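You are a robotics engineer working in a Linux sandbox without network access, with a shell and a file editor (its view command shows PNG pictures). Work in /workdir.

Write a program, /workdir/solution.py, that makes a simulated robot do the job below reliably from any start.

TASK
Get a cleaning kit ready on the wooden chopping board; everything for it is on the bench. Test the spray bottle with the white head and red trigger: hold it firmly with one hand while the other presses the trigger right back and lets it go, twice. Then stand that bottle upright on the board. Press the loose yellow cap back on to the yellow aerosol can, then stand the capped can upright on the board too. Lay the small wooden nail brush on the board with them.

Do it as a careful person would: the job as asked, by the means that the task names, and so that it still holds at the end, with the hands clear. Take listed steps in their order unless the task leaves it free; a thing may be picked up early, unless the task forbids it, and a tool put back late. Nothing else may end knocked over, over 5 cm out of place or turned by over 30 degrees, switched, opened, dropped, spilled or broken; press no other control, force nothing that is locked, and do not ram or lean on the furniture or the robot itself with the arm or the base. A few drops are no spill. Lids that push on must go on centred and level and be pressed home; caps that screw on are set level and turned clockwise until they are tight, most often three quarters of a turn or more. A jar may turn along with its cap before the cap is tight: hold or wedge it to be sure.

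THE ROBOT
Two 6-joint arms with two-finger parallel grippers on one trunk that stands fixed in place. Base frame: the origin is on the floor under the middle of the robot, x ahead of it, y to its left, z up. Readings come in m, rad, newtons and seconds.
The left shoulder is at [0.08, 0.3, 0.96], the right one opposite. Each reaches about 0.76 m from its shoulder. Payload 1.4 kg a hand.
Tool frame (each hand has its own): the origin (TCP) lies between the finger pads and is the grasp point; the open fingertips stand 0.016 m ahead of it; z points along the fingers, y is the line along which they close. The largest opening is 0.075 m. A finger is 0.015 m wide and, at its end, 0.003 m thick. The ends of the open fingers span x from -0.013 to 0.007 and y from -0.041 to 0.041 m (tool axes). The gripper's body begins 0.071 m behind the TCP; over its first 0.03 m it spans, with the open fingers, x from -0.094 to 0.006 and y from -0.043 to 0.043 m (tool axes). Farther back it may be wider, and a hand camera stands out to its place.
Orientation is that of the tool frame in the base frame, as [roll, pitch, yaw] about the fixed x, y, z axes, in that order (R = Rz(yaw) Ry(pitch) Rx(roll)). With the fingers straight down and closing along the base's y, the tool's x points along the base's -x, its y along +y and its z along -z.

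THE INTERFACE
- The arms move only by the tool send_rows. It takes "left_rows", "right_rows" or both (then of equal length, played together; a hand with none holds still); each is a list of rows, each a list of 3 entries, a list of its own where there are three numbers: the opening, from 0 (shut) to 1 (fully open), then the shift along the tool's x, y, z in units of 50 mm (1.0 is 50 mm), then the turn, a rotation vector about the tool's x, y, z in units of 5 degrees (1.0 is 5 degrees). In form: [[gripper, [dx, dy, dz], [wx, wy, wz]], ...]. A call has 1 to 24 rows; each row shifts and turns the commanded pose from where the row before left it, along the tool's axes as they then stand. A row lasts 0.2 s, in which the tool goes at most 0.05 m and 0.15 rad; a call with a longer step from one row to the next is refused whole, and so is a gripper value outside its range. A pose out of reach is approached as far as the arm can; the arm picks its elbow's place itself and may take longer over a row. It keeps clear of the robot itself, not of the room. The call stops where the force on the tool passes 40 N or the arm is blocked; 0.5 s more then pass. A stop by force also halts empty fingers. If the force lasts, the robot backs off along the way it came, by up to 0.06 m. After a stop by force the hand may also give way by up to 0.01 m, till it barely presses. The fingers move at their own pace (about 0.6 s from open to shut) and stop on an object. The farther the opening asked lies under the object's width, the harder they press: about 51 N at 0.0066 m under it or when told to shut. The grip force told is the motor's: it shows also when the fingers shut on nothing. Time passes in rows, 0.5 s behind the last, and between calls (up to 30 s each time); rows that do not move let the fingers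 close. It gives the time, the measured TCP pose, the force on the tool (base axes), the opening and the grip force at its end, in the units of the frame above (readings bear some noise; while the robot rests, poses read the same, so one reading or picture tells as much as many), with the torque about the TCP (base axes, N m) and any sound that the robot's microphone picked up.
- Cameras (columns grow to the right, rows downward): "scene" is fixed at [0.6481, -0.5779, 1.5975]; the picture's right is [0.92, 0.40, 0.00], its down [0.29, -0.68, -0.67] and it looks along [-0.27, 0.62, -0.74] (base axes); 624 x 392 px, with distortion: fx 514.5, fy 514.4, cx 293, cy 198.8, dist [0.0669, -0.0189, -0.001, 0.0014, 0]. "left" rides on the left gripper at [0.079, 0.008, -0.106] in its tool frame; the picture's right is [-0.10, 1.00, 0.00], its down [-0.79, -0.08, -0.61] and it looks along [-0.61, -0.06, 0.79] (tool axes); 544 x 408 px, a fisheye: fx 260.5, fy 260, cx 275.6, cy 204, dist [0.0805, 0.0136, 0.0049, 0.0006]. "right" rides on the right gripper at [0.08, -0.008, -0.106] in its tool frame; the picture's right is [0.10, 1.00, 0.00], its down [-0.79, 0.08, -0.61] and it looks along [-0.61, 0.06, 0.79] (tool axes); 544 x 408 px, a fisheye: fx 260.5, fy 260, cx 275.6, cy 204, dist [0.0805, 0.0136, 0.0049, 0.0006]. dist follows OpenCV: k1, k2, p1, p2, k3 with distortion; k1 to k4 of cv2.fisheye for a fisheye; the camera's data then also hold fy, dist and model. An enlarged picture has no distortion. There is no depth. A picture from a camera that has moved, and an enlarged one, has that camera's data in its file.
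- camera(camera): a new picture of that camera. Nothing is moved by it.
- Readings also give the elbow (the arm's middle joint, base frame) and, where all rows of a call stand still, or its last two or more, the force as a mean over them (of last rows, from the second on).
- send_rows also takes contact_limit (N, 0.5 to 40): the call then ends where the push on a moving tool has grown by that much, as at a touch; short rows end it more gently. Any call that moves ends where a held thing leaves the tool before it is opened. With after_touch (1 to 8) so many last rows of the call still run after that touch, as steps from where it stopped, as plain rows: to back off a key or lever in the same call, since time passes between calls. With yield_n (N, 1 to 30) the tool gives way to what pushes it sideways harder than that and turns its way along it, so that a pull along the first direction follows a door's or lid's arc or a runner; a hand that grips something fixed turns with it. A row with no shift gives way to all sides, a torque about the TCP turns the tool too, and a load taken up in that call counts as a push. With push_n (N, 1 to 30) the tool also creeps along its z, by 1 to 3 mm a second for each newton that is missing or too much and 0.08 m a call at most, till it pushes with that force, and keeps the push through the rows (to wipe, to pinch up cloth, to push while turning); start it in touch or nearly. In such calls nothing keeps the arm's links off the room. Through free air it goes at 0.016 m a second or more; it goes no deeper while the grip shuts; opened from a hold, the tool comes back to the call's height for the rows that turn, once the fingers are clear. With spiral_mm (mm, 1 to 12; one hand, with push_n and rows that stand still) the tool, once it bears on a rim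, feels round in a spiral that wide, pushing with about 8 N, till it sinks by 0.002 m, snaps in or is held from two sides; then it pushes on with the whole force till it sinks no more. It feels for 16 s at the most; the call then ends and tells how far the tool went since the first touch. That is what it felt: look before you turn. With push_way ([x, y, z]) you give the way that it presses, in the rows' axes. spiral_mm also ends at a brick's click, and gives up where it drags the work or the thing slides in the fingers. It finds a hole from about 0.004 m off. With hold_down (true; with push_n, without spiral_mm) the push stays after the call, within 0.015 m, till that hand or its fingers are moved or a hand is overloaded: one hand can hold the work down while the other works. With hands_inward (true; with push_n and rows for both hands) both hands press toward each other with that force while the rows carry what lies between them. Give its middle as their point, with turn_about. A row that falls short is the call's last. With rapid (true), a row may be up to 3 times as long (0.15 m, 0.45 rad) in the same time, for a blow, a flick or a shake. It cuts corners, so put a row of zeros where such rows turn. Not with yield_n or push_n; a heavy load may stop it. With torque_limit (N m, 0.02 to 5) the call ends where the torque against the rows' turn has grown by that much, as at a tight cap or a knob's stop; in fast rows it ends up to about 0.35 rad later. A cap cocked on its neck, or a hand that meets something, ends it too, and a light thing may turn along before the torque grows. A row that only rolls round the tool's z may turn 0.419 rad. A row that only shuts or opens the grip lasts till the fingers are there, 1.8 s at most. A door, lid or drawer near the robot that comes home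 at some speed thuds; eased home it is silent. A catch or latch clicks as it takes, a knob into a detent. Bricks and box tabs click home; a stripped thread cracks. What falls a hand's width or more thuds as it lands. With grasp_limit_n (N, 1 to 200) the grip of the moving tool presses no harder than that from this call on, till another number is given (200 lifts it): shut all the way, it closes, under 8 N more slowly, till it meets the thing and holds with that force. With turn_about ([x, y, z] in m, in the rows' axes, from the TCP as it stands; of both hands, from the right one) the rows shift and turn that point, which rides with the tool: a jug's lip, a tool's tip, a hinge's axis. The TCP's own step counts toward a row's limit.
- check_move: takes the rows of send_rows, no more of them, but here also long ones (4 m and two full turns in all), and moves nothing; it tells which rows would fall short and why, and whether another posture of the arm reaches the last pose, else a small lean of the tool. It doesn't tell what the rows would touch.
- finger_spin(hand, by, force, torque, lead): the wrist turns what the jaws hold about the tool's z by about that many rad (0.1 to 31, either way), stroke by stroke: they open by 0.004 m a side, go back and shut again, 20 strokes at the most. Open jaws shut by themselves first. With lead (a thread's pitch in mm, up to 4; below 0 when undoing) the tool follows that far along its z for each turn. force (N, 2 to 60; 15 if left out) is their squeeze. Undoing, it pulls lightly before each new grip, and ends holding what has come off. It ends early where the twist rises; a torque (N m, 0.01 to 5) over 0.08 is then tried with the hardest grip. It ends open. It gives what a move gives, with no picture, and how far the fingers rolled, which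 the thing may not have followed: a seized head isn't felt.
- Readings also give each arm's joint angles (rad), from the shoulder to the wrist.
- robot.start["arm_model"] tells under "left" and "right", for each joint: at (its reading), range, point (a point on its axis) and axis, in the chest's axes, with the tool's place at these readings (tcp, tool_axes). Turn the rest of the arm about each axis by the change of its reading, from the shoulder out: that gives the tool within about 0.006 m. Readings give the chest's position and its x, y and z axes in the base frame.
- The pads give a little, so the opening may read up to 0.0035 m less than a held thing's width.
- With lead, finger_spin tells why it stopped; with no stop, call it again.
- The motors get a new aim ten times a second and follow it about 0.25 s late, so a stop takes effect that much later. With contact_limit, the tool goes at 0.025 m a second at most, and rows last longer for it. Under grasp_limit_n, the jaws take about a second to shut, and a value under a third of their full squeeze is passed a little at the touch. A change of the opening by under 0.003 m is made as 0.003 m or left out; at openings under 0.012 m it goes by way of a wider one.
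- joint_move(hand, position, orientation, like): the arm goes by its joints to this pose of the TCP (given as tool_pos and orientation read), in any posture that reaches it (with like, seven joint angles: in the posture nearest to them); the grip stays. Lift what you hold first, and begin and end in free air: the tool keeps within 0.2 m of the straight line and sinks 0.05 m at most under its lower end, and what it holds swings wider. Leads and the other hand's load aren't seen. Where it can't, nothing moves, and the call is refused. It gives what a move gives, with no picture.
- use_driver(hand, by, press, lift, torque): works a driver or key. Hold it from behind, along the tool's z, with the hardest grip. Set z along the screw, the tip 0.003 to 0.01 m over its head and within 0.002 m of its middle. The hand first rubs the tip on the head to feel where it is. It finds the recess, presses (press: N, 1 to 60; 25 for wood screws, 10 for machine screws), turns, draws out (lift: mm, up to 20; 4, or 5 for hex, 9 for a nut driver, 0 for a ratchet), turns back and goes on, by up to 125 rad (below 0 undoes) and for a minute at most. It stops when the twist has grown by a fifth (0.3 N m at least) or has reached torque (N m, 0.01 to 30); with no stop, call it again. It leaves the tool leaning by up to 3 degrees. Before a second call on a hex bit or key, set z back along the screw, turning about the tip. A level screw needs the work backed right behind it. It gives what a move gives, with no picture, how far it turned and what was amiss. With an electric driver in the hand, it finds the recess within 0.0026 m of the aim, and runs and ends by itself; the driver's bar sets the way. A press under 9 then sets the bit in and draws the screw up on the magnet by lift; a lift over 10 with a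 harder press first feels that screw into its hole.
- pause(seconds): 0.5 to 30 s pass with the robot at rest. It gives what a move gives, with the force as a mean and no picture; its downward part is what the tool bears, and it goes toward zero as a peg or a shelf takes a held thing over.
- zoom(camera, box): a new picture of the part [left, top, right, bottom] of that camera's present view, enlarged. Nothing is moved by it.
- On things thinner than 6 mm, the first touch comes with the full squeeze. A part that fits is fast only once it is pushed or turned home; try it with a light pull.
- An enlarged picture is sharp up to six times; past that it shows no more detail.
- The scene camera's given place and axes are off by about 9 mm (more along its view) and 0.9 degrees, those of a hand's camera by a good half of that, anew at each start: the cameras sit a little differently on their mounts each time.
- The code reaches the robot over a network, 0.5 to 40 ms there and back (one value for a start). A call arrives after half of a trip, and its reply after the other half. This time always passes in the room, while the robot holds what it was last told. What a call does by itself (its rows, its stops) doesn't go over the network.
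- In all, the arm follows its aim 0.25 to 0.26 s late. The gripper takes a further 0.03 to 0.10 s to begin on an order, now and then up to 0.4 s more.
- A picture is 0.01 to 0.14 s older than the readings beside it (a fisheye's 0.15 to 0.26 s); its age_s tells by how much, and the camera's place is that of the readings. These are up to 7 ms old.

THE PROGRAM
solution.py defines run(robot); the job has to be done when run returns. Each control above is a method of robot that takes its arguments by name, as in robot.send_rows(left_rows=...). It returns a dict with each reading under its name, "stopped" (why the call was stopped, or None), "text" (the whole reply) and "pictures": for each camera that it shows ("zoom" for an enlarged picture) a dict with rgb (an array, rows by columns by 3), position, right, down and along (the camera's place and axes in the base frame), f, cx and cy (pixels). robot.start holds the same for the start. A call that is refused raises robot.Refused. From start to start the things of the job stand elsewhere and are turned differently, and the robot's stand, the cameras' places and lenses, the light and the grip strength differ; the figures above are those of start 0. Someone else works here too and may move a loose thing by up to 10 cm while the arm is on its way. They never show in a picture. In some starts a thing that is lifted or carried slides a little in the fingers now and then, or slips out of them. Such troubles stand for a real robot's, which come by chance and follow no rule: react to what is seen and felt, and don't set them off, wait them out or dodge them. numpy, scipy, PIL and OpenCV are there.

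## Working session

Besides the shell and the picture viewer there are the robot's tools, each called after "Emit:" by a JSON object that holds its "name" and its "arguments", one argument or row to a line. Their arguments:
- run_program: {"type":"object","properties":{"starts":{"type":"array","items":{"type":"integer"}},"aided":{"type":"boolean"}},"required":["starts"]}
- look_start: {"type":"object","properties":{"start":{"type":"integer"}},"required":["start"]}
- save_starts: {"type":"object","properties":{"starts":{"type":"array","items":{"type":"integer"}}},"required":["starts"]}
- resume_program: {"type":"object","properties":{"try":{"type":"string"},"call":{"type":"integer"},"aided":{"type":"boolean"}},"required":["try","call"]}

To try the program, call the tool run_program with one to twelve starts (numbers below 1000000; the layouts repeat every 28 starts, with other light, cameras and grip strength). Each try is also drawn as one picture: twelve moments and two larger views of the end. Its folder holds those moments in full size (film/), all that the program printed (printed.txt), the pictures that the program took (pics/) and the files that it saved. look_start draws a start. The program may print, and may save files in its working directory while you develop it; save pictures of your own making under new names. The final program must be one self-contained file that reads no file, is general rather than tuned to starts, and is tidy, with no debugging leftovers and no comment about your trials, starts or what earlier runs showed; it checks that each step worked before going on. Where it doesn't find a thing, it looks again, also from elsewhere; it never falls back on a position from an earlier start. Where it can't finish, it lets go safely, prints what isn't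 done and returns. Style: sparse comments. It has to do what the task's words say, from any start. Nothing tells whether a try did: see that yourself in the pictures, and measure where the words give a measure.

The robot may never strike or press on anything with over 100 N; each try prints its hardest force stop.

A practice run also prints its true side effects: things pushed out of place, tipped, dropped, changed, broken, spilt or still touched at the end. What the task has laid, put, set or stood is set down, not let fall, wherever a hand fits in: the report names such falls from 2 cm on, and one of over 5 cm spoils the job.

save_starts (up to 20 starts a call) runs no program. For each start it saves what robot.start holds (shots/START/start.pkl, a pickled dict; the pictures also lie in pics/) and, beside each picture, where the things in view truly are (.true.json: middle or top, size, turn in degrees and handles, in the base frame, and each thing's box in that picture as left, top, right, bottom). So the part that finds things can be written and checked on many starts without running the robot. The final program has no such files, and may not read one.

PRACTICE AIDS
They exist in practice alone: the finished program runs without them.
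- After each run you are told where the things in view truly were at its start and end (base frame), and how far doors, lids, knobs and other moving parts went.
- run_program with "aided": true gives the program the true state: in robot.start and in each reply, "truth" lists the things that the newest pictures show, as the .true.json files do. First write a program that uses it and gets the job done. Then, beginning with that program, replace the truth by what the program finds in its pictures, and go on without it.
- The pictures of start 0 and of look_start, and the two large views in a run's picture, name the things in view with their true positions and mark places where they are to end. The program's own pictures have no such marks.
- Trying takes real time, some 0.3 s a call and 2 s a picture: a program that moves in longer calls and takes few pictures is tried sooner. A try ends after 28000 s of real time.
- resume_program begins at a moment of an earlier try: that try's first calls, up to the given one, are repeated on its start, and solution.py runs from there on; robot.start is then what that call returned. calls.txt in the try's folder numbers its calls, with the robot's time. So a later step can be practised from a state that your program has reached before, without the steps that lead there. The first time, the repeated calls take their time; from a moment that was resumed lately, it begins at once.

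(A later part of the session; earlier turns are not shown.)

Emit:
{"name": "run_program", "arguments": {
  "starts": [129,130,131,132,133,134,135,136,137,138,139,140],
  "aided": true
}}

```text
start 129: the program ran to its end; ended at 321 s after 372 calls; force stops 0; side effects: none; picture: runs/031_start129/film.png
truly, at the start (base frame, m): citrus spray bottle middle [0.62, -0.085, 0.957], turned 3.0 degrees; citrus spray trigger middle [0.604, -0.086, 1.055], turned to -0.0 degrees (shut 0.0, open 19.0); board top [0.559, 0.177, 0.88], turned 7.0 degrees; wood polish can middle [0.518, -0.023, 0.967], turned -36.0 degrees; nail brush middle [0.56, 0.382, 0.875], turned -47.0 degrees; can cap middle [0.538, -0.169, 0.878], turned -87.0 degrees; wooden board middle [0.559, 0.177, 0.869], turned 7.0 degrees; bench left drawer middle [0.634, 0.391, 0.733], slid to 0.0 (shut 0.0, open 0.32); wooden spoon middle [0.623, -0.485, 0.865], turned -87.0 degrees; wood polish button middle [0.518, -0.023, 1.086], slid to -0.0 (shut 0.0, open 0.003); spray head middle [0.632, -0.085, 0.987], turned 3.0 degrees; bench right drawer middle [0.678, -0.508, 0.733], slid to 0.0 (shut 0.0, open 0.32); bench middle drawer middle [0.656, -0.058, 0.733], slid to 0.0 (shut 0.0, open 0.32); dinner plate middle [0.817, 0.275, 0.87], turned -87.0 degrees
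truly, at the end (base frame, m): citrus spray bottle middle [0.624, 0.164, 0.979], turned 50.0 degrees; citrus spray trigger middle [0.613, 0.151, 1.077], turned to -0.0 degrees (shut 0.0, open 19.0); board top [0.559, 0.177, 0.88], turned 7.0 degrees; wood polish can middle [0.48, 0.121, 0.989], turned -10.0 degrees; nail brush middle [0.528, 0.216, 0.897], turned -15.0 degrees; can cap middle [0.48, 0.121, 1.103], turned -45.0 degrees; spray head middle [0.631, 0.173, 1.009], turned 50.0 degrees; wooden board middle [0.559, 0.177, 0.869], turned 7.0 degrees
truly, parts that move: citrus spray trigger turns from 0 (shut) to 19 (open) degrees: -0 at the start, -0 to 19 on the way, -0 at the end; bench left drawer slides from 0 (shut) to 320 (open) mm: 0 at the start, 0 to 0 on the way, 0 at the end; wood polish button slides from 0 (shut) to 3 (open) mm: -0 at the start, -0 to -0 on the way, -0 at the end; bench right drawer slides from 0 (shut) to 320 (open) mm: 0 at the start, 0 to 0 on the way, 0 at the end; bench middle drawer slides from 0 (shut) to 320 (open) mm: 0 at the start, 0 to 0 on the way, 0 at the end; spray starch button slides from 0 (shut) to 3 (open) mm: -0 at the start, -0 to -0 on the way, -0 at the end
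the hands clear 366 316.4
  372 check_kit: | BOARD s0.86 n319 d2.0 m0 e[-1 1 -1] y0  (can 0.65/438 tle 0.50/584 ush 0.36/100)
DONE 372 320.4
real 817

start 130: the program ran to its end; ended at 309 s after 351 calls; force stops 0; side effects: none; picture: runs/031_start130/film.png
truly, at the start (base frame, m): citrus spray bottle middle [0.635, -0.195, 0.952], turned -1.0 degrees; citrus spray trigger middle [0.618, -0.195, 1.05], turned to -0.0 degrees (shut 0.0, open 19.0); board top [0.628, 0.027, 0.874], turned 87.0 degrees; wood polish can middle [0.521, -0.188, 0.962], turned 29.0 degrees; nail brush middle [0.607, 0.317, 0.869], turned -28.0 degrees; can cap middle [0.548, -0.274, 0.872], turned -91.0 degrees; wood polish button middle [0.521, -0.188, 1.08], slid to -0.0 (shut 0.0, open 0.003); bench left drawer middle [0.676, 0.28, 0.728], slid to 0.0 (shut 0.0, open 0.32); spray head middle [0.646, -0.195, 0.982], turned -1.0 degrees; bench middle drawer middle [0.672, -0.17, 0.728], slid to 0.0 (shut 0.0, open 0.32); wooden board middle [0.628, 0.027, 0.863], turned 87.0 degrees; wooden spoon middle [0.614, -0.595, 0.86], turned -91.0 degrees; lot card middle [0.811, -0.432, 0.853], turned -102.0 degrees; bench right drawer middle [0.667, -0.62, 0.728], slid to 0.0 (shut 0.0, open 0.32)
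truly, at the end (base frame, m): citrus spray bottle middle [0.642, 0.011, 0.974], turned 2.0 degrees; citrus spray trigger middle [0.626, 0.011, 1.072], turned to -0.0 degrees (shut 0.0, open 19.0); board top [0.628, 0.027, 0.874], turned 87.0 degrees; wood polish can middle [0.576, -0.048, 0.984], turned 54.0 degrees; nail brush middle [0.611, 0.113, 0.891], turned -10.0 degrees; can cap middle [0.576, -0.048, 1.098], turned -58.0 degrees; spray head middle [0.653, 0.012, 1.004], turned 2.0 degrees; wooden board middle [0.628, 0.027, 0.863], turned 87.0 degrees
truly, parts that move: citrus spray trigger turns from 0 (shut) to 19 (open) degrees: -0 at the start, -0 to 19 on the way, -0 at the end; wood polish button slides from 0 (shut) to 3 (open) mm: -0 at the start, -0 to -0 on the way, -0 at the end; bench left drawer slides from 0 (shut) to 320 (open) mm: 0 at the start, 0 to 0 on the way, 0 at the end; bench middle drawer slides from 0 (shut) to 320 (open) mm: 0 at the start, 0 to 0 on the way, 0 at the end; bench right drawer slides from 0 (shut) to 320 (open) mm: 0 at the start, 0 to 0 on the way, 0 at the end
he hands clear 345 304.2
  351 check_kit: | BOARD s0.94 n310 d2.1 m0 e[-1 0 -1] y-0  (can 0.64/492 tle 0.51/308 ush 0.59/148)
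DONE 351 308.7
real 728

start 131: the program ran to its end; ended at 363 s after 409 calls; force stops 0; side effects: none; picture: runs/031_start131/film.png
truly, at the start (base frame, m): citrus spray bottle middle [0.604, -0.098, 0.963], turned 2.0 degrees; citrus spray trigger middle [0.587, -0.098, 1.061], turned to -0.0 degrees (shut 0.0, open 19.0); board top [0.544, 0.17, 0.885], turned 88.0 degrees; wood polish can middle [0.49, -0.082, 0.973], turned -69.0 degrees; nail brush middle [0.533, 0.413, 0.88], turned -41.0 degrees; can cap middle [0.52, -0.181, 0.883], turned -88.0 degrees; wooden board middle [0.544, 0.17, 0.874], turned 88.0 degrees; bench left drawer middle [0.625, 0.378, 0.738], slid to 0.0 (shut 0.0, open 0.32); wooden spoon middle [0.6, -0.498, 0.871], turned -88.0 degrees; wood polish button middle [0.49, -0.082, 1.091], slid to -0.0 (shut 0.0, open 0.003); spray head middle [0.615, -0.097, 0.993], turned 2.0 degrees; bench middle drawer middle [0.64, -0.072, 0.738], slid to 0.0 (shut 0.0, open 0.32); bench right drawer middle [0.654, -0.521, 0.738], slid to 0.0 (shut 0.0, open 0.32); lot card middle [0.79, -0.327, 0.863], turned -99.0 degrees; dinner plate middle [0.806, 0.259, 0.875], turned -88.0 degrees
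truly, at the end (base frame, m): citrus spray bottle middle [0.58, 0.118, 0.985], turned 85.0 degrees; citrus spray trigger middle [0.579, 0.102, 1.083], turned to -0.0 degrees (shut 0.0, open 19.0); board top [0.544, 0.17, 0.885], turned 88.0 degrees; wood polish can middle [0.497, 0.11, 0.995], turned -77.0 degrees; nail brush middle [0.554, 0.26, 0.902], turned -1.0 degrees; can cap middle [0.497, 0.11, 1.109], turned -82.0 degrees; spray head middle [0.581, 0.13, 1.015], turned 85.0 degrees; wooden board middle [0.544, 0.17, 0.874], turned 88.0 degrees
truly, parts that move: citrus spray trigger turns from 0 (shut) to 19 (open) degrees: -0 at the start, -0 to 19 on the way, -0 at the end; bench left drawer slides from 0 (shut) to 320 (open) mm: 0 at the start, 0 to 0 on the way, 0 at the end; wood polish button slides from 0 (shut) to 3 (open) mm: -0 at the start, -0 to -0 on the way, -0 at the end; bench middle drawer slides from 0 (shut) to 320 (open) mm: 0 at the start, 0 to 0 on the way, 0 at the end; bench right drawer slides from 0 (shut) to 320 (open) mm: 0 at the start, 0 to 0 on the way, 0 at the end
he hands clear 403 358.8
  409 check_kit: | BOARD s0.90 n311 d1.9 m0 e[-0 -0 -1] y-0  (can 0.60/399 tle 0.63/502 ush 0.48/93)
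DONE 409 362.9
real 858

start 132: the program ran to its end; ended at 372 s after 403 calls; force stops 0; side effects: none; picture: runs/031_start132/film.png
truly, at the start (base frame, m): citrus spray bottle middle [0.569, -0.176, 0.965], turned -4.0 degrees; citrus spray trigger middle [0.553, -0.175, 1.062], turned to -0.0 degrees (shut 0.0, open 19.0); board top [0.525, 0.042, 0.887], turned 80.0 degrees; wood polish can middle [0.474, -0.157, 0.974], turned -110.0 degrees; nail brush middle [0.508, 0.321, 0.882], turned 56.0 degrees; can cap middle [0.478, -0.251, 0.885], turned -94.0 degrees; wood polish button middle [0.474, -0.157, 1.093], slid to -0.0 (shut 0.0, open 0.003); bench left drawer middle [0.638, 0.295, 0.74], slid to 0.0 (shut 0.0, open 0.32); wooden board middle [0.525, 0.042, 0.876], turned 80.0 degrees; bench middle drawer middle [0.608, -0.154, 0.74], slid to 0.0 (shut 0.0, open 0.32); spray head middle [0.581, -0.177, 0.994], turned -4.0 degrees; wooden spoon middle [0.526, -0.574, 0.873], turned -94.0 degrees; lot card middle [0.732, -0.423, 0.865], turned -105.0 degrees; bench right drawer middle [0.578, -0.603, 0.74], slid to 0.0 (shut 0.0, open 0.32); dinner plate middle [0.806, 0.158, 0.877], turned -94.0 degrees; slate middle [0.789, -0.091, 0.869], turned -94.0 degrees
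truly, at the end (base frame, m): citrus spray bottle middle [0.539, 0.02, 0.987], turned -1.0 degrees; citrus spray trigger middle [0.523, 0.02, 1.084], turned to -0.0 degrees (shut 0.0, open 19.0); board top [0.525, 0.042, 0.887], turned 80.0 degrees; wood polish can middle [0.472, -0.033, 0.996], turned -101.0 degrees; nail brush middle [0.517, 0.133, 0.904], turned -11.0 degrees; can cap middle [0.472, -0.033, 1.11], turned -72.0 degrees; spray head middle [0.55, 0.02, 1.016], turned -1.0 degrees; wooden board middle [0.525, 0.042, 0.876], turned 80.0 degrees
truly, parts that move: citrus spray trigger turns from 0 (shut) to 19 (open) degrees: -0 at the start, -0 to 19 on the way, -0 at the end; wood polish button slides from 0 (shut) to 3 (open) mm: -0 at the start, -0 to -0 on the way, -0 at the end; bench left drawer slides from 0 (shut) to 320 (open) mm: 0 at the start, 0 to 0 on the way, 0 at the end; bench middle drawer slides from 0 (shut) to 320 (open) mm: 0 at the start, 0 to 0 on the way, 0 at the end; bench right drawer slides from 0 (shut) to 320 (open) mm: 0 at the start, 0 to 0 on the way, 0 at the end
the hands clear 397 367.2
  403 check_kit: | BOARD s0.82 n323 d1.9 m2 e[-2 2 -1] y0  (can 0.67/448 tle 0.55/413 ush 0.53/114)
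DONE 403 371.4
real 851

start 133: the program ran to its end; ended at 327 s after 378 calls; force stops 0; side effects: none; picture: runs/031_start133/film.png
truly, at the start (base frame, m): citrus spray bottle middle [0.608, -0.131, 0.966], turned 5.0 degrees; citrus spray trigger middle [0.592, -0.132, 1.064], turned to -0.0 degrees (shut 0.0, open 19.0); board top [0.524, 0.135, 0.888], turned -177.0 degrees; wood polish can middle [0.475, -0.055, 0.976], turned 19.0 degrees; nail brush middle [0.521, 0.334, 0.883], turned -47.0 degrees; can cap middle [0.529, -0.218, 0.886], turned -85.0 degrees; wooden board middle [0.524, 0.135, 0.877], turned -177.0 degrees; bench left drawer middle [0.605, 0.345, 0.741], slid to 0.0 (shut 0.0, open 0.32); wood polish button middle [0.475, -0.055, 1.094], slid to -0.0 (shut 0.0, open 0.003); wooden spoon middle [0.625, -0.531, 0.874], turned -85.0 degrees; bench middle drawer middle [0.643, -0.103, 0.741], slid to 0.0 (shut 0.0, open 0.32); spray head middle [0.619, -0.13, 0.996], turned 5.0 degrees; dinner plate middle [0.792, 0.236, 0.878], turned -85.0 degrees; bench right drawer middle [0.68, -0.551, 0.741], slid to 0.0 (shut 0.0, open 0.32); lot card middle [0.806, -0.35, 0.866], turned -96.0 degrees
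truly, at the end (base frame, m): citrus spray bottle middle [0.588, 0.119, 0.988], turned 53.0 degrees; citrus spray trigger middle [0.578, 0.106, 1.086], turned to -0.0 degrees (shut 0.0, open 19.0); board top [0.524, 0.135, 0.888], turned -177.0 degrees; wood polish can middle [0.444, 0.087, 0.998], turned 8.0 degrees; nail brush middle [0.495, 0.178, 0.905], turned -18.0 degrees; can cap middle [0.444, 0.087, 1.112], turned -73.0 degrees; spray head middle [0.595, 0.128, 1.018], turned 53.0 degrees; wooden board middle [0.524, 0.135, 0.877], turned -177.0 degrees
truly, parts that move: citrus spray trigger turns from 0 (shut) to 19 (open) degrees: -0 at the start, -0 to 19 on the way, -0 at the end; bench left drawer slides from 0 (shut) to 320 (open) mm: 0 at the start, 0 to 0 on the way, 0 at the end; wood polish button slides from 0 (shut) to 3 (open) mm: -0 at the start, -0 to -0 on the way, -0 at the end; bench middle drawer slides from 0 (shut) to 320 (open) mm: 0 at the start, 0 to 0 on the way, 0 at the end; bench right drawer slides from 0 (shut) to 320 (open) mm: 0 at the start, 0 to 0 on the way, 0 at the end
 the hands clear 372 322.7
  378 check_kit: | BOARD s0.86 n319 d1.9 m2 e[-1 2 1] y-0  (can 0.69/446 tle 0.52/563 ush 0.33/98)
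DONE 378 326.6
real 789

start 134: the program ran to its end; ended at 361 s after 416 calls; force stops 0; side effects: none; picture: runs/031_start134/film.png
truly, at the start (base frame, m): citrus spray bottle middle [0.565, -0.19, 0.951], turned -3.0 degrees; citrus spray trigger middle [0.549, -0.189, 1.049], turned to -0.0 degrees (shut 0.0, open 19.0); board top [0.553, 0.061, 0.873], turned -93.0 degrees; wood polish can middle [0.478, -0.113, 0.961], turned -99.0 degrees; nail brush middle [0.539, 0.378, 0.868], turned -4.0 degrees; can cap middle [0.474, -0.265, 0.871], turned -93.0 degrees; wood polish button middle [0.478, -0.113, 1.079], slid to -0.0 (shut 0.0, open 0.003); bench left drawer middle [0.629, 0.282, 0.726], slid to 0.0 (shut 0.0, open 0.32); spray head middle [0.576, -0.19, 0.981], turned -3.0 degrees; wooden board middle [0.553, 0.061, 0.862], turned -93.0 degrees; bench middle drawer middle [0.603, -0.167, 0.726], slid to 0.0 (shut 0.0, open 0.32); wooden spoon middle [0.526, -0.588, 0.859], turned -93.0 degrees; lot card middle [0.73, -0.435, 0.851], turned -104.0 degrees; bench right drawer middle [0.577, -0.616, 0.726], slid to 0.0 (shut 0.0, open 0.32); dinner plate middle [0.798, 0.147, 0.864], turned -93.0 degrees; slate middle [0.784, -0.102, 0.856], turned -93.0 degrees
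truly, at the end (base frame, m): citrus spray bottle middle [0.573, 0.041, 0.973], turned -11.0 degrees; citrus spray trigger middle [0.557, 0.044, 1.071], turned to -0.0 degrees (shut 0.0, open 19.0); board top [0.553, 0.061, 0.873], turned -93.0 degrees; wood polish can middle [0.508, -0.016, 0.983], turned -67.0 degrees; nail brush middle [0.568, 0.154, 0.89], turned -4.0 degrees; can cap middle [0.508, -0.016, 1.097], turned -44.0 degrees; spray head middle [0.584, 0.039, 1.003], turned -11.0 degrees; wooden board middle [0.553, 0.061, 0.862], turned -93.0 degrees
truly, parts that move: citrus spray trigger turns from 0 (shut) to 19 (open) degrees: -0 at the start, -0 to 19 on the way, -0 at the end; wood polish button slides from 0 (shut) to 3 (open) mm: -0 at the start, -0 to -0 on the way, -0 at the end; bench left drawer slides from 0 (shut) to 320 (open) mm: 0 at the start, 0 to 0 on the way, 0 at the end; bench middle drawer slides from 0 (shut) to 320 (open) mm: 0 at the start, 0 to 0 on the way, 0 at the end; bench right drawer slides from 0 (shut) to 320 (open) mm: 0 at the start, 0 to 0 on the way, 0 at the end; spray starch button slides from 0 (shut) to 3 (open) mm: -0 at the start, -0 to -0 on the way, -0 at the end
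he hands clear 410 356.8
  416 check_kit: | BOARD s0.67 n323 d1.9 m1 e[-2 0 -0] y-0  (can 0.65/491 tle 0.59/395 ush 0.48/114)
DONE 416 361.0
real 869

start 135: the program ran to its end; ended at 364 s after 363 calls; force stops 0; side effects: citrus spray tipped; citrus spray was dropped, not set down; picture: runs/031_start135/film.png
truly, at the start (base frame, m): citrus spray bottle middle [0.611, -0.121, 0.956], turned 1.0 degrees; citrus spray trigger middle [0.595, -0.122, 1.054], turned to -0.0 degrees (shut 0.0, open 19.0); board top [0.573, 0.094, 0.879], turned -78.0 degrees; wood polish can middle [0.498, -0.112, 0.966], turned -96.0 degrees; nail brush middle [0.492, 0.303, 0.874], turned 19.0 degrees; can cap middle [0.526, -0.203, 0.877], turned -89.0 degrees; wooden board middle [0.573, 0.094, 0.868], turned -78.0 degrees; wood polish button middle [0.498, -0.112, 1.085], slid to -0.0 (shut 0.0, open 0.003); bench left drawer middle [0.64, 0.354, 0.732], slid to 0.0 (shut 0.0, open 0.32); wooden spoon middle [0.601, -0.522, 0.864], turned -89.0 degrees; spray head middle [0.622, -0.121, 0.986], turned 1.0 degrees; bench middle drawer middle [0.648, -0.096, 0.732], slid to 0.0 (shut 0.0, open 0.32); bench right drawer middle [0.655, -0.546, 0.732], slid to 0.0 (shut 0.0, open 0.32); lot card middle [0.794, -0.354, 0.857], turned -100.0 degrees; dinner plate middle [0.819, 0.232, 0.869], turned -89.0 degrees
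truly, at the end (base frame, m): citrus spray bottle middle [0.726, -0.174, 0.887], turned 77.0 degrees; citrus spray trigger middle [0.817, -0.212, 0.891], turned to -0.0 degrees (shut 0.0, open 19.0); board top [0.573, 0.094, 0.879], turned -78.0 degrees; wood polish can middle [0.514, -0.351, 0.966], turned -124.0 degrees; nail brush middle [0.492, 0.303, 0.874], turned 19.0 degrees; wood polish button middle [0.514, -0.351, 1.085], slid to -0.0 (shut 0.0, open 0.003); can cap middle [0.526, -0.203, 0.877], turned -89.0 degrees; wooden board middle [0.573, 0.094, 0.868], turned -78.0 degrees; wooden spoon middle [0.601, -0.522, 0.864], turned -89.0 degrees
truly, parts that move: citrus spray trigger turns from 0 (shut) to 19 (open) degrees: -0 at the start, -0 to -0 on the way, -0 at the end; wood polish button slides from 0 (shut) to 3 (open) mm: -0 at the start, -0 to -0 on the way, -0 at the end; bench left drawer slides from 0 (shut) to 320 (open) mm: 0 at the start, 0 to 0 on the way, 0 at the end; bench middle drawer slides from 0 (shut) to 320 (open) mm: 0 at the start, 0 to 0 on the way, 0 at the end; bench right drawer slides from 0 (shut) to 320 (open) mm: 0 at the start, 0 to 0 on the way, 0 at the end
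/122 ush 0.65/120 ard 0.78/373)
      search spray bottle (inf,) False  e[-107 55 69] y-76 tilt 0/90
GAVE UP the spray bottle can't be found
real 823

start 136: the program ran to its end; ended at 329 s after 360 calls; force stops 0; side effects: none; picture: runs/031_start136/film.png
truly, at the start (base frame, m): citrus spray bottle middle [0.619, -0.109, 0.96], turned 3.0 degrees; citrus spray trigger middle [0.603, -0.11, 1.058], turned to -0.0 degrees (shut 0.0, open 19.0); board top [0.552, 0.107, 0.883], turned -172.0 degrees; wood polish can middle [0.486, -0.117, 0.97], turned -174.0 degrees; nail brush middle [0.525, 0.419, 0.878], turned -88.0 degrees; can cap middle [0.537, -0.193, 0.881], turned -87.0 degrees; wooden board middle [0.552, 0.107, 0.872], turned -172.0 degrees; bench left drawer middle [0.634, 0.367, 0.736], slid to 0.0 (shut 0.0, open 0.32); wood polish button middle [0.486, -0.117, 1.089], slid to -0.0 (shut 0.0, open 0.003); wooden spoon middle [0.622, -0.51, 0.868], turned -87.0 degrees; spray head middle [0.631, -0.109, 0.99], turned 3.0 degrees; bench middle drawer middle [0.655, -0.083, 0.736], slid to 0.0 (shut 0.0, open 0.32); bench right drawer middle [0.676, -0.532, 0.736], slid to 0.0 (shut 0.0, open 0.32); lot card middle [0.809, -0.336, 0.861], turned -98.0 degrees; dinner plate middle [0.816, 0.25, 0.873], turned -87.0 degrees
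truly, at the end (base frame, m): citrus spray bottle middle [0.607, 0.154, 0.982], turned 13.0 degrees; citrus spray trigger middle [0.591, 0.151, 1.08], turned to -0.0 degrees (shut 0.0, open 19.0); board top [0.552, 0.107, 0.883], turned -172.0 degrees; wood polish can middle [0.58, 0.074, 0.992], turned -169.0 degrees; nail brush middle [0.48, 0.136, 0.9], turned 156.0 degrees; can cap middle [0.58, 0.074, 1.106], turned -74.0 degrees; spray head middle [0.618, 0.157, 1.012], turned 13.0 degrees; wooden board middle [0.552, 0.107, 0.872], turned -172.0 degrees
truly, parts that move: citrus spray trigger turns from 0 (shut) to 19 (open) degrees: -0 at the start, -0 to 19 on the way, -0 at the end; bench left drawer slides from 0 (shut) to 320 (open) mm: 0 at the start, 0 to 0 on the way, 0 at the end; wood polish button slides from 0 (shut) to 3 (open) mm: -0 at the start, -0 to -0 on the way, -0 at the end; bench middle drawer slides from 0 (shut) to 320 (open) mm: 0 at the start, 0 to 0 on the way, 0 at the end; bench right drawer slides from 0 (shut) to 320 (open) mm: 0 at the start, 0 to 0 on the way, 0 at the end
he hands clear 354 325.1
  360 check_kit: | BOARD s0.84 n311 d1.9 m1 e[0 -1 -2] y-1  (can 0.65/491 tle 0.65/326 ush 0.52/135)
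DONE 360 329.0
real 794

start 137: the program ran to its end; ended at 330 s after 372 calls; force stops 0; side effects: none; picture: runs/031_start137/film.png
truly, at the start (base frame, m): citrus spray bottle middle [0.637, -0.083, 0.966], turned -6.0 degrees; citrus spray trigger middle [0.621, -0.081, 1.064], turned to -0.0 degrees (shut 0.0, open 19.0); board top [0.616, 0.155, 0.888], turned -93.0 degrees; wood polish can middle [0.527, -0.052, 0.975], turned -67.0 degrees; nail brush middle [0.572, 0.388, 0.883], turned -132.0 degrees; can cap middle [0.543, -0.153, 0.886], turned -96.0 degrees; wooden board middle [0.616, 0.155, 0.877], turned -93.0 degrees; wooden spoon middle [0.578, -0.479, 0.874], turned -96.0 degrees; bench right drawer middle [0.628, -0.51, 0.741], slid to 0.0 (shut 0.0, open 0.32); wood polish button middle [0.527, -0.052, 1.094], slid to -0.0 (shut 0.0, open 0.003); bench left drawer middle [0.725, 0.385, 0.741], slid to 0.0 (shut 0.0, open 0.32); spray head middle [0.648, -0.084, 0.996], turned -6.0 degrees; bench middle drawer middle [0.676, -0.062, 0.741], slid to 0.0 (shut 0.0, open 0.32); lot card middle [0.789, -0.336, 0.866], turned -107.0 degrees
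truly, at the end (base frame, m): citrus spray bottle middle [0.644, 0.138, 0.988], turned 35.0 degrees; citrus spray trigger middle [0.631, 0.129, 1.086], turned to -0.0 degrees (shut 0.0, open 19.0); board top [0.616, 0.155, 0.888], turned -93.0 degrees; wood polish can middle [0.565, 0.077, 0.997], turned -16.0 degrees; nail brush middle [0.601, 0.246, 0.905], turned 177.0 degrees; can cap middle [0.565, 0.077, 1.111], turned -35.0 degrees; spray head middle [0.654, 0.145, 1.018], turned 35.0 degrees; wooden board middle [0.616, 0.155, 0.877], turned -93.0 degrees; wooden spoon middle [0.578, -0.479, 0.874], turned -96.0 degrees
truly, parts that move: citrus spray trigger turns from 0 (shut) to 19 (open) degrees: -0 at the start, -0 to 19 on the way, -0 at the end; bench right drawer slides from 0 (shut) to 320 (open) mm: 0 at the start, 0 to 0 on the way, 0 at the end; wood polish button slides from 0 (shut) to 3 (open) mm: -0 at the start, -0 to -0 on the way, -0 at the end; bench left drawer slides from 0 (shut) to 320 (open) mm: 0 at the start, 0 to 0 on the way, 0 at the end; bench middle drawer slides from 0 (shut) to 320 (open) mm: 0 at the start, 0 to 0 on the way, 0 at the end
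the hands clear 366 325.6
  372 check_kit: | BOARD s0.85 n322 d2.1 m1 e[-0 1 -0] y0  (can 0.66/479 tle 0.54/388 ush 0.84/128)
DONE 372 329.9
real 818

start 138: the program ran to its end; ended at 330 s after 362 calls; force stops 0; side effects: none; picture: runs/031_start138/film.png
truly, at the start (base frame, m): citrus spray bottle middle [0.634, -0.103, 0.961], turned 6.0 degrees; citrus spray trigger middle [0.618, -0.105, 1.059], turned to -0.0 degrees (shut 0.0, open 19.0); board top [0.581, 0.143, 0.884], turned -84.0 degrees; wood polish can middle [0.502, -0.065, 0.971], turned -120.0 degrees; nail brush middle [0.542, 0.349, 0.879], turned -136.0 degrees; can cap middle [0.557, -0.192, 0.882], turned -84.0 degrees; wooden board middle [0.581, 0.143, 0.873], turned -84.0 degrees; bench left drawer middle [0.621, 0.373, 0.737], slid to 0.0 (shut 0.0, open 0.32); wood polish button middle [0.502, -0.065, 1.09], slid to -0.0 (shut 0.0, open 0.003); wooden spoon middle [0.66, -0.502, 0.869], turned -84.0 degrees; spray head middle [0.645, -0.102, 0.991], turned 6.0 degrees; bench middle drawer middle [0.668, -0.074, 0.737], slid to 0.0 (shut 0.0, open 0.32); bench right drawer middle [0.716, -0.522, 0.737], slid to 0.0 (shut 0.0, open 0.32); dinner plate middle [0.81, 0.268, 0.874], turned -84.0 degrees; lot card middle [0.836, -0.318, 0.862], turned -95.0 degrees
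truly, at the end (base frame, m): citrus spray bottle middle [0.594, 0.135, 0.983], turned 7.0 degrees; citrus spray trigger middle [0.578, 0.133, 1.081], turned to -0.0 degrees (shut 0.0, open 19.0); board top [0.581, 0.143, 0.884], turned -84.0 degrees; wood polish can middle [0.546, 0.057, 0.993], turned -100.0 degrees; nail brush middle [0.579, 0.238, 0.901], turned -176.0 degrees; can cap middle [0.546, 0.057, 1.107], turned -32.0 degrees; spray head middle [0.605, 0.136, 1.013], turned 7.0 degrees; wooden board middle [0.581, 0.143, 0.873], turned -84.0 degrees
truly, parts that move: citrus spray trigger turns from 0 (shut) to 19 (open) degrees: -0 at the start, -0 to 19 on the way, -0 at the end; bench left drawer slides from 0 (shut) to 320 (open) mm: 0 at the start, 0 to 0 on the way, 0 at the end; wood polish button slides from 0 (shut) to 3 (open) mm: -0 at the start, -0 to -0 on the way, -0 at the end; bench middle drawer slides from 0 (shut) to 320 (open) mm: 0 at the start, 0 to 0 on the way, 0 at the end; bench right drawer slides from 0 (shut) to 320 (open) mm: 0 at the start, 0 to 0 on the way, 0 at the end
the hands clear 356 324.9
  362 check_kit: | BOARD s0.60 n324 d2.0 m2 e[-1 2 -1] y0  (can 0.60/460 tle 0.55/324 ush 0.50/117)
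DONE 362 329.4
real 770

start 139: the program ran to its end; ended at 337 s after 393 calls; force stops 0; side effects: none; picture: runs/031_start139/film.png
truly, at the start (base frame, m): citrus spray bottle middle [0.541, -0.237, 0.968], turned -4.0 degrees; citrus spray trigger middle [0.525, -0.236, 1.066], turned to -0.0 degrees (shut 0.0, open 19.0); board top [0.473, 0.036, 0.89], turned 87.0 degrees; wood polish can middle [0.44, -0.16, 0.978], turned -84.0 degrees; nail brush middle [0.587, 0.219, 0.885], turned -166.0 degrees; can cap middle [0.449, -0.311, 0.888], turned -94.0 degrees; bench left drawer middle [0.613, 0.234, 0.743], slid to 0.0 (shut 0.0, open 0.32); wooden board middle [0.473, 0.036, 0.879], turned 87.0 degrees; wood polish button middle [0.44, -0.16, 1.096], slid to -0.0 (shut 0.0, open 0.003); bench middle drawer middle [0.58, -0.215, 0.743], slid to 0.0 (shut 0.0, open 0.32); spray head middle [0.553, -0.238, 0.998], turned -4.0 degrees; wooden spoon middle [0.496, -0.635, 0.876], turned -94.0 degrees; dinner plate middle [0.78, 0.096, 0.881], turned -94.0 degrees; lot card middle [0.702, -0.485, 0.868], turned -105.0 degrees
truly, at the end (base frame, m): citrus spray bottle middle [0.435, 0.002, 0.99], turned 61.0 degrees; citrus spray trigger middle [0.428, -0.012, 1.088], turned to -0.0 degrees (shut 0.0, open 19.0); board top [0.473, 0.036, 0.89], turned 87.0 degrees; wood polish can middle [0.505, -0.045, 1.0], turned -36.0 degrees; nail brush middle [0.49, 0.125, 0.907], turned 171.0 degrees; spray head middle [0.441, 0.012, 1.02], turned 61.0 degrees; can cap middle [0.505, -0.045, 1.114], turned -26.0 degrees; wooden board middle [0.473, 0.036, 0.879], turned 87.0 degrees; bench middle drawer middle [0.58, -0.215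, 0.743], slid to 0.0 (shut 0.0, open 0.32)
truly, parts that move: citrus spray trigger turns from 0 (shut) to 19 (open) degrees: -0 at the start, -0 to 19 on the way, -0 at the end; bench left drawer slides from 0 (shut) to 320 (open) mm: 0 at the start, 0 to 0 on the way, 0 at the end; wood polish button slides from 0 (shut) to 3 (open) mm: -0 at the start, -0 to -0 on the way, -0 at the end; bench middle drawer slides from 0 (shut) to 320 (open) mm: 0 at the start, 0 to 0 on the way, 0 at the end; bench right drawer slides from 0 (shut) to 320 (open) mm: 0 at the start, 0 to 0 on the way, 0 at the end; hand vacuum power button slides from 0 (shut) to 2 (open) mm: -0 at the start, -0 to -0 on the way, -0 at the end; spray starch button slides from 0 (shut) to 3 (open) mm: -0 at the start, -0 to -0 on the way, -0 at the end
 the hands clear 387 332.6
  393 check_kit: | BOARD s0.37 n310 d1.8 m2 e[-5 0 1] y-0  (can 0.75/255 tle 0.45/569 ush 0.65/80)
DONE 393 337.1
real 812

start 140: the program ran to its end; ended at 344 s after 387 calls; force stops 0; side effects: none; picture: runs/031_start140/film.png
truly, at the start (base frame, m): citrus spray bottle middle [0.616, -0.23, 0.956], turned -5.0 degrees; citrus spray trigger middle [0.6, -0.229, 1.054], turned to -0.0 degrees (shut 0.0, open 19.0); board top [0.585, -0.003, 0.878], turned 166.0 degrees; wood polish can middle [0.494, -0.203, 0.965], turned -162.0 degrees; nail brush middle [0.565, 0.22, 0.873], turned 149.0 degrees; can cap middle [0.524, -0.303, 0.876], turned -95.0 degrees; wood polish button middle [0.494, -0.203, 1.084], slid to -0.0 (shut 0.0, open 0.003); spray head middle [0.627, -0.231, 0.986], turned -5.0 degrees; bench middle drawer middle [0.655, -0.208, 0.731], slid to 0.0 (shut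 0.0, open 0.32); bench left drawer middle [0.691, 0.24, 0.731], slid to 0.0 (shut 0.0, open 0.32); wooden board middle [0.585, -0.003, 0.867], turned 166.0 degrees; wooden spoon middle [0.568, -0.627, 0.864], turned -95.0 degrees; lot card middle [0.775, -0.479, 0.856], turned -106.0 degrees; bench right drawer middle [0.619, -0.657, 0.731], slid to 0.0 (shut 0.0, open 0.32)
truly, at the end (base frame, m): citrus spray bottle middle [0.65, 0.018, 0.978], turned -6.0 degrees; citrus spray trigger middle [0.634, 0.02, 1.076], turned to -0.0 degrees (shut 0.0, open 19.0); board top [0.585, -0.003, 0.878], turned 166.0 degrees; wood polish can middle [0.648, -0.055, 0.987], turned -125.0 degrees; nail brush middle [0.535, 0.062, 0.895], turned 166.0 degrees; can cap middle [0.648, -0.055, 1.101], turned -48.0 degrees; spray head middle [0.662, 0.017, 1.008], turned -6.0 degrees; wooden board middle [0.585, -0.003, 0.867], turned 166.0 degrees
truly, parts that move: citrus spray trigger turns from 0 (shut) to 19 (open) degrees: -0 at the start, -0 to 19 on the way, -0 at the end; wood polish button slides from 0 (shut) to 3 (open) mm: -0 at the start, -0 to -0 on the way, -0 at the end; bench middle drawer slides from 0 (shut) to 320 (open) mm: 0 at the start, 0 to 0 on the way, 0 at the end; bench left drawer slides from 0 (shut) to 320 (open) mm: 0 at the start, 0 to 0 on the way, 0 at the end; bench right drawer slides from 0 (shut) to 320 (open) mm: 0 at the start, 0 to 0 on the way, 0 at the end; spray starch button slides from 0 (shut) to 3 (open) mm: -0 at the start, -0 to -0 on the way, -0 at the end
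the hands clear 381 339.4
  387 check_kit: | BOARD s0.89 n316 d1.9 m0 e[-1 0 -2] y0  (can 0.62/281 tle 0.62/427 ush 0.41/148)
DONE 387 343.9
real 814
```

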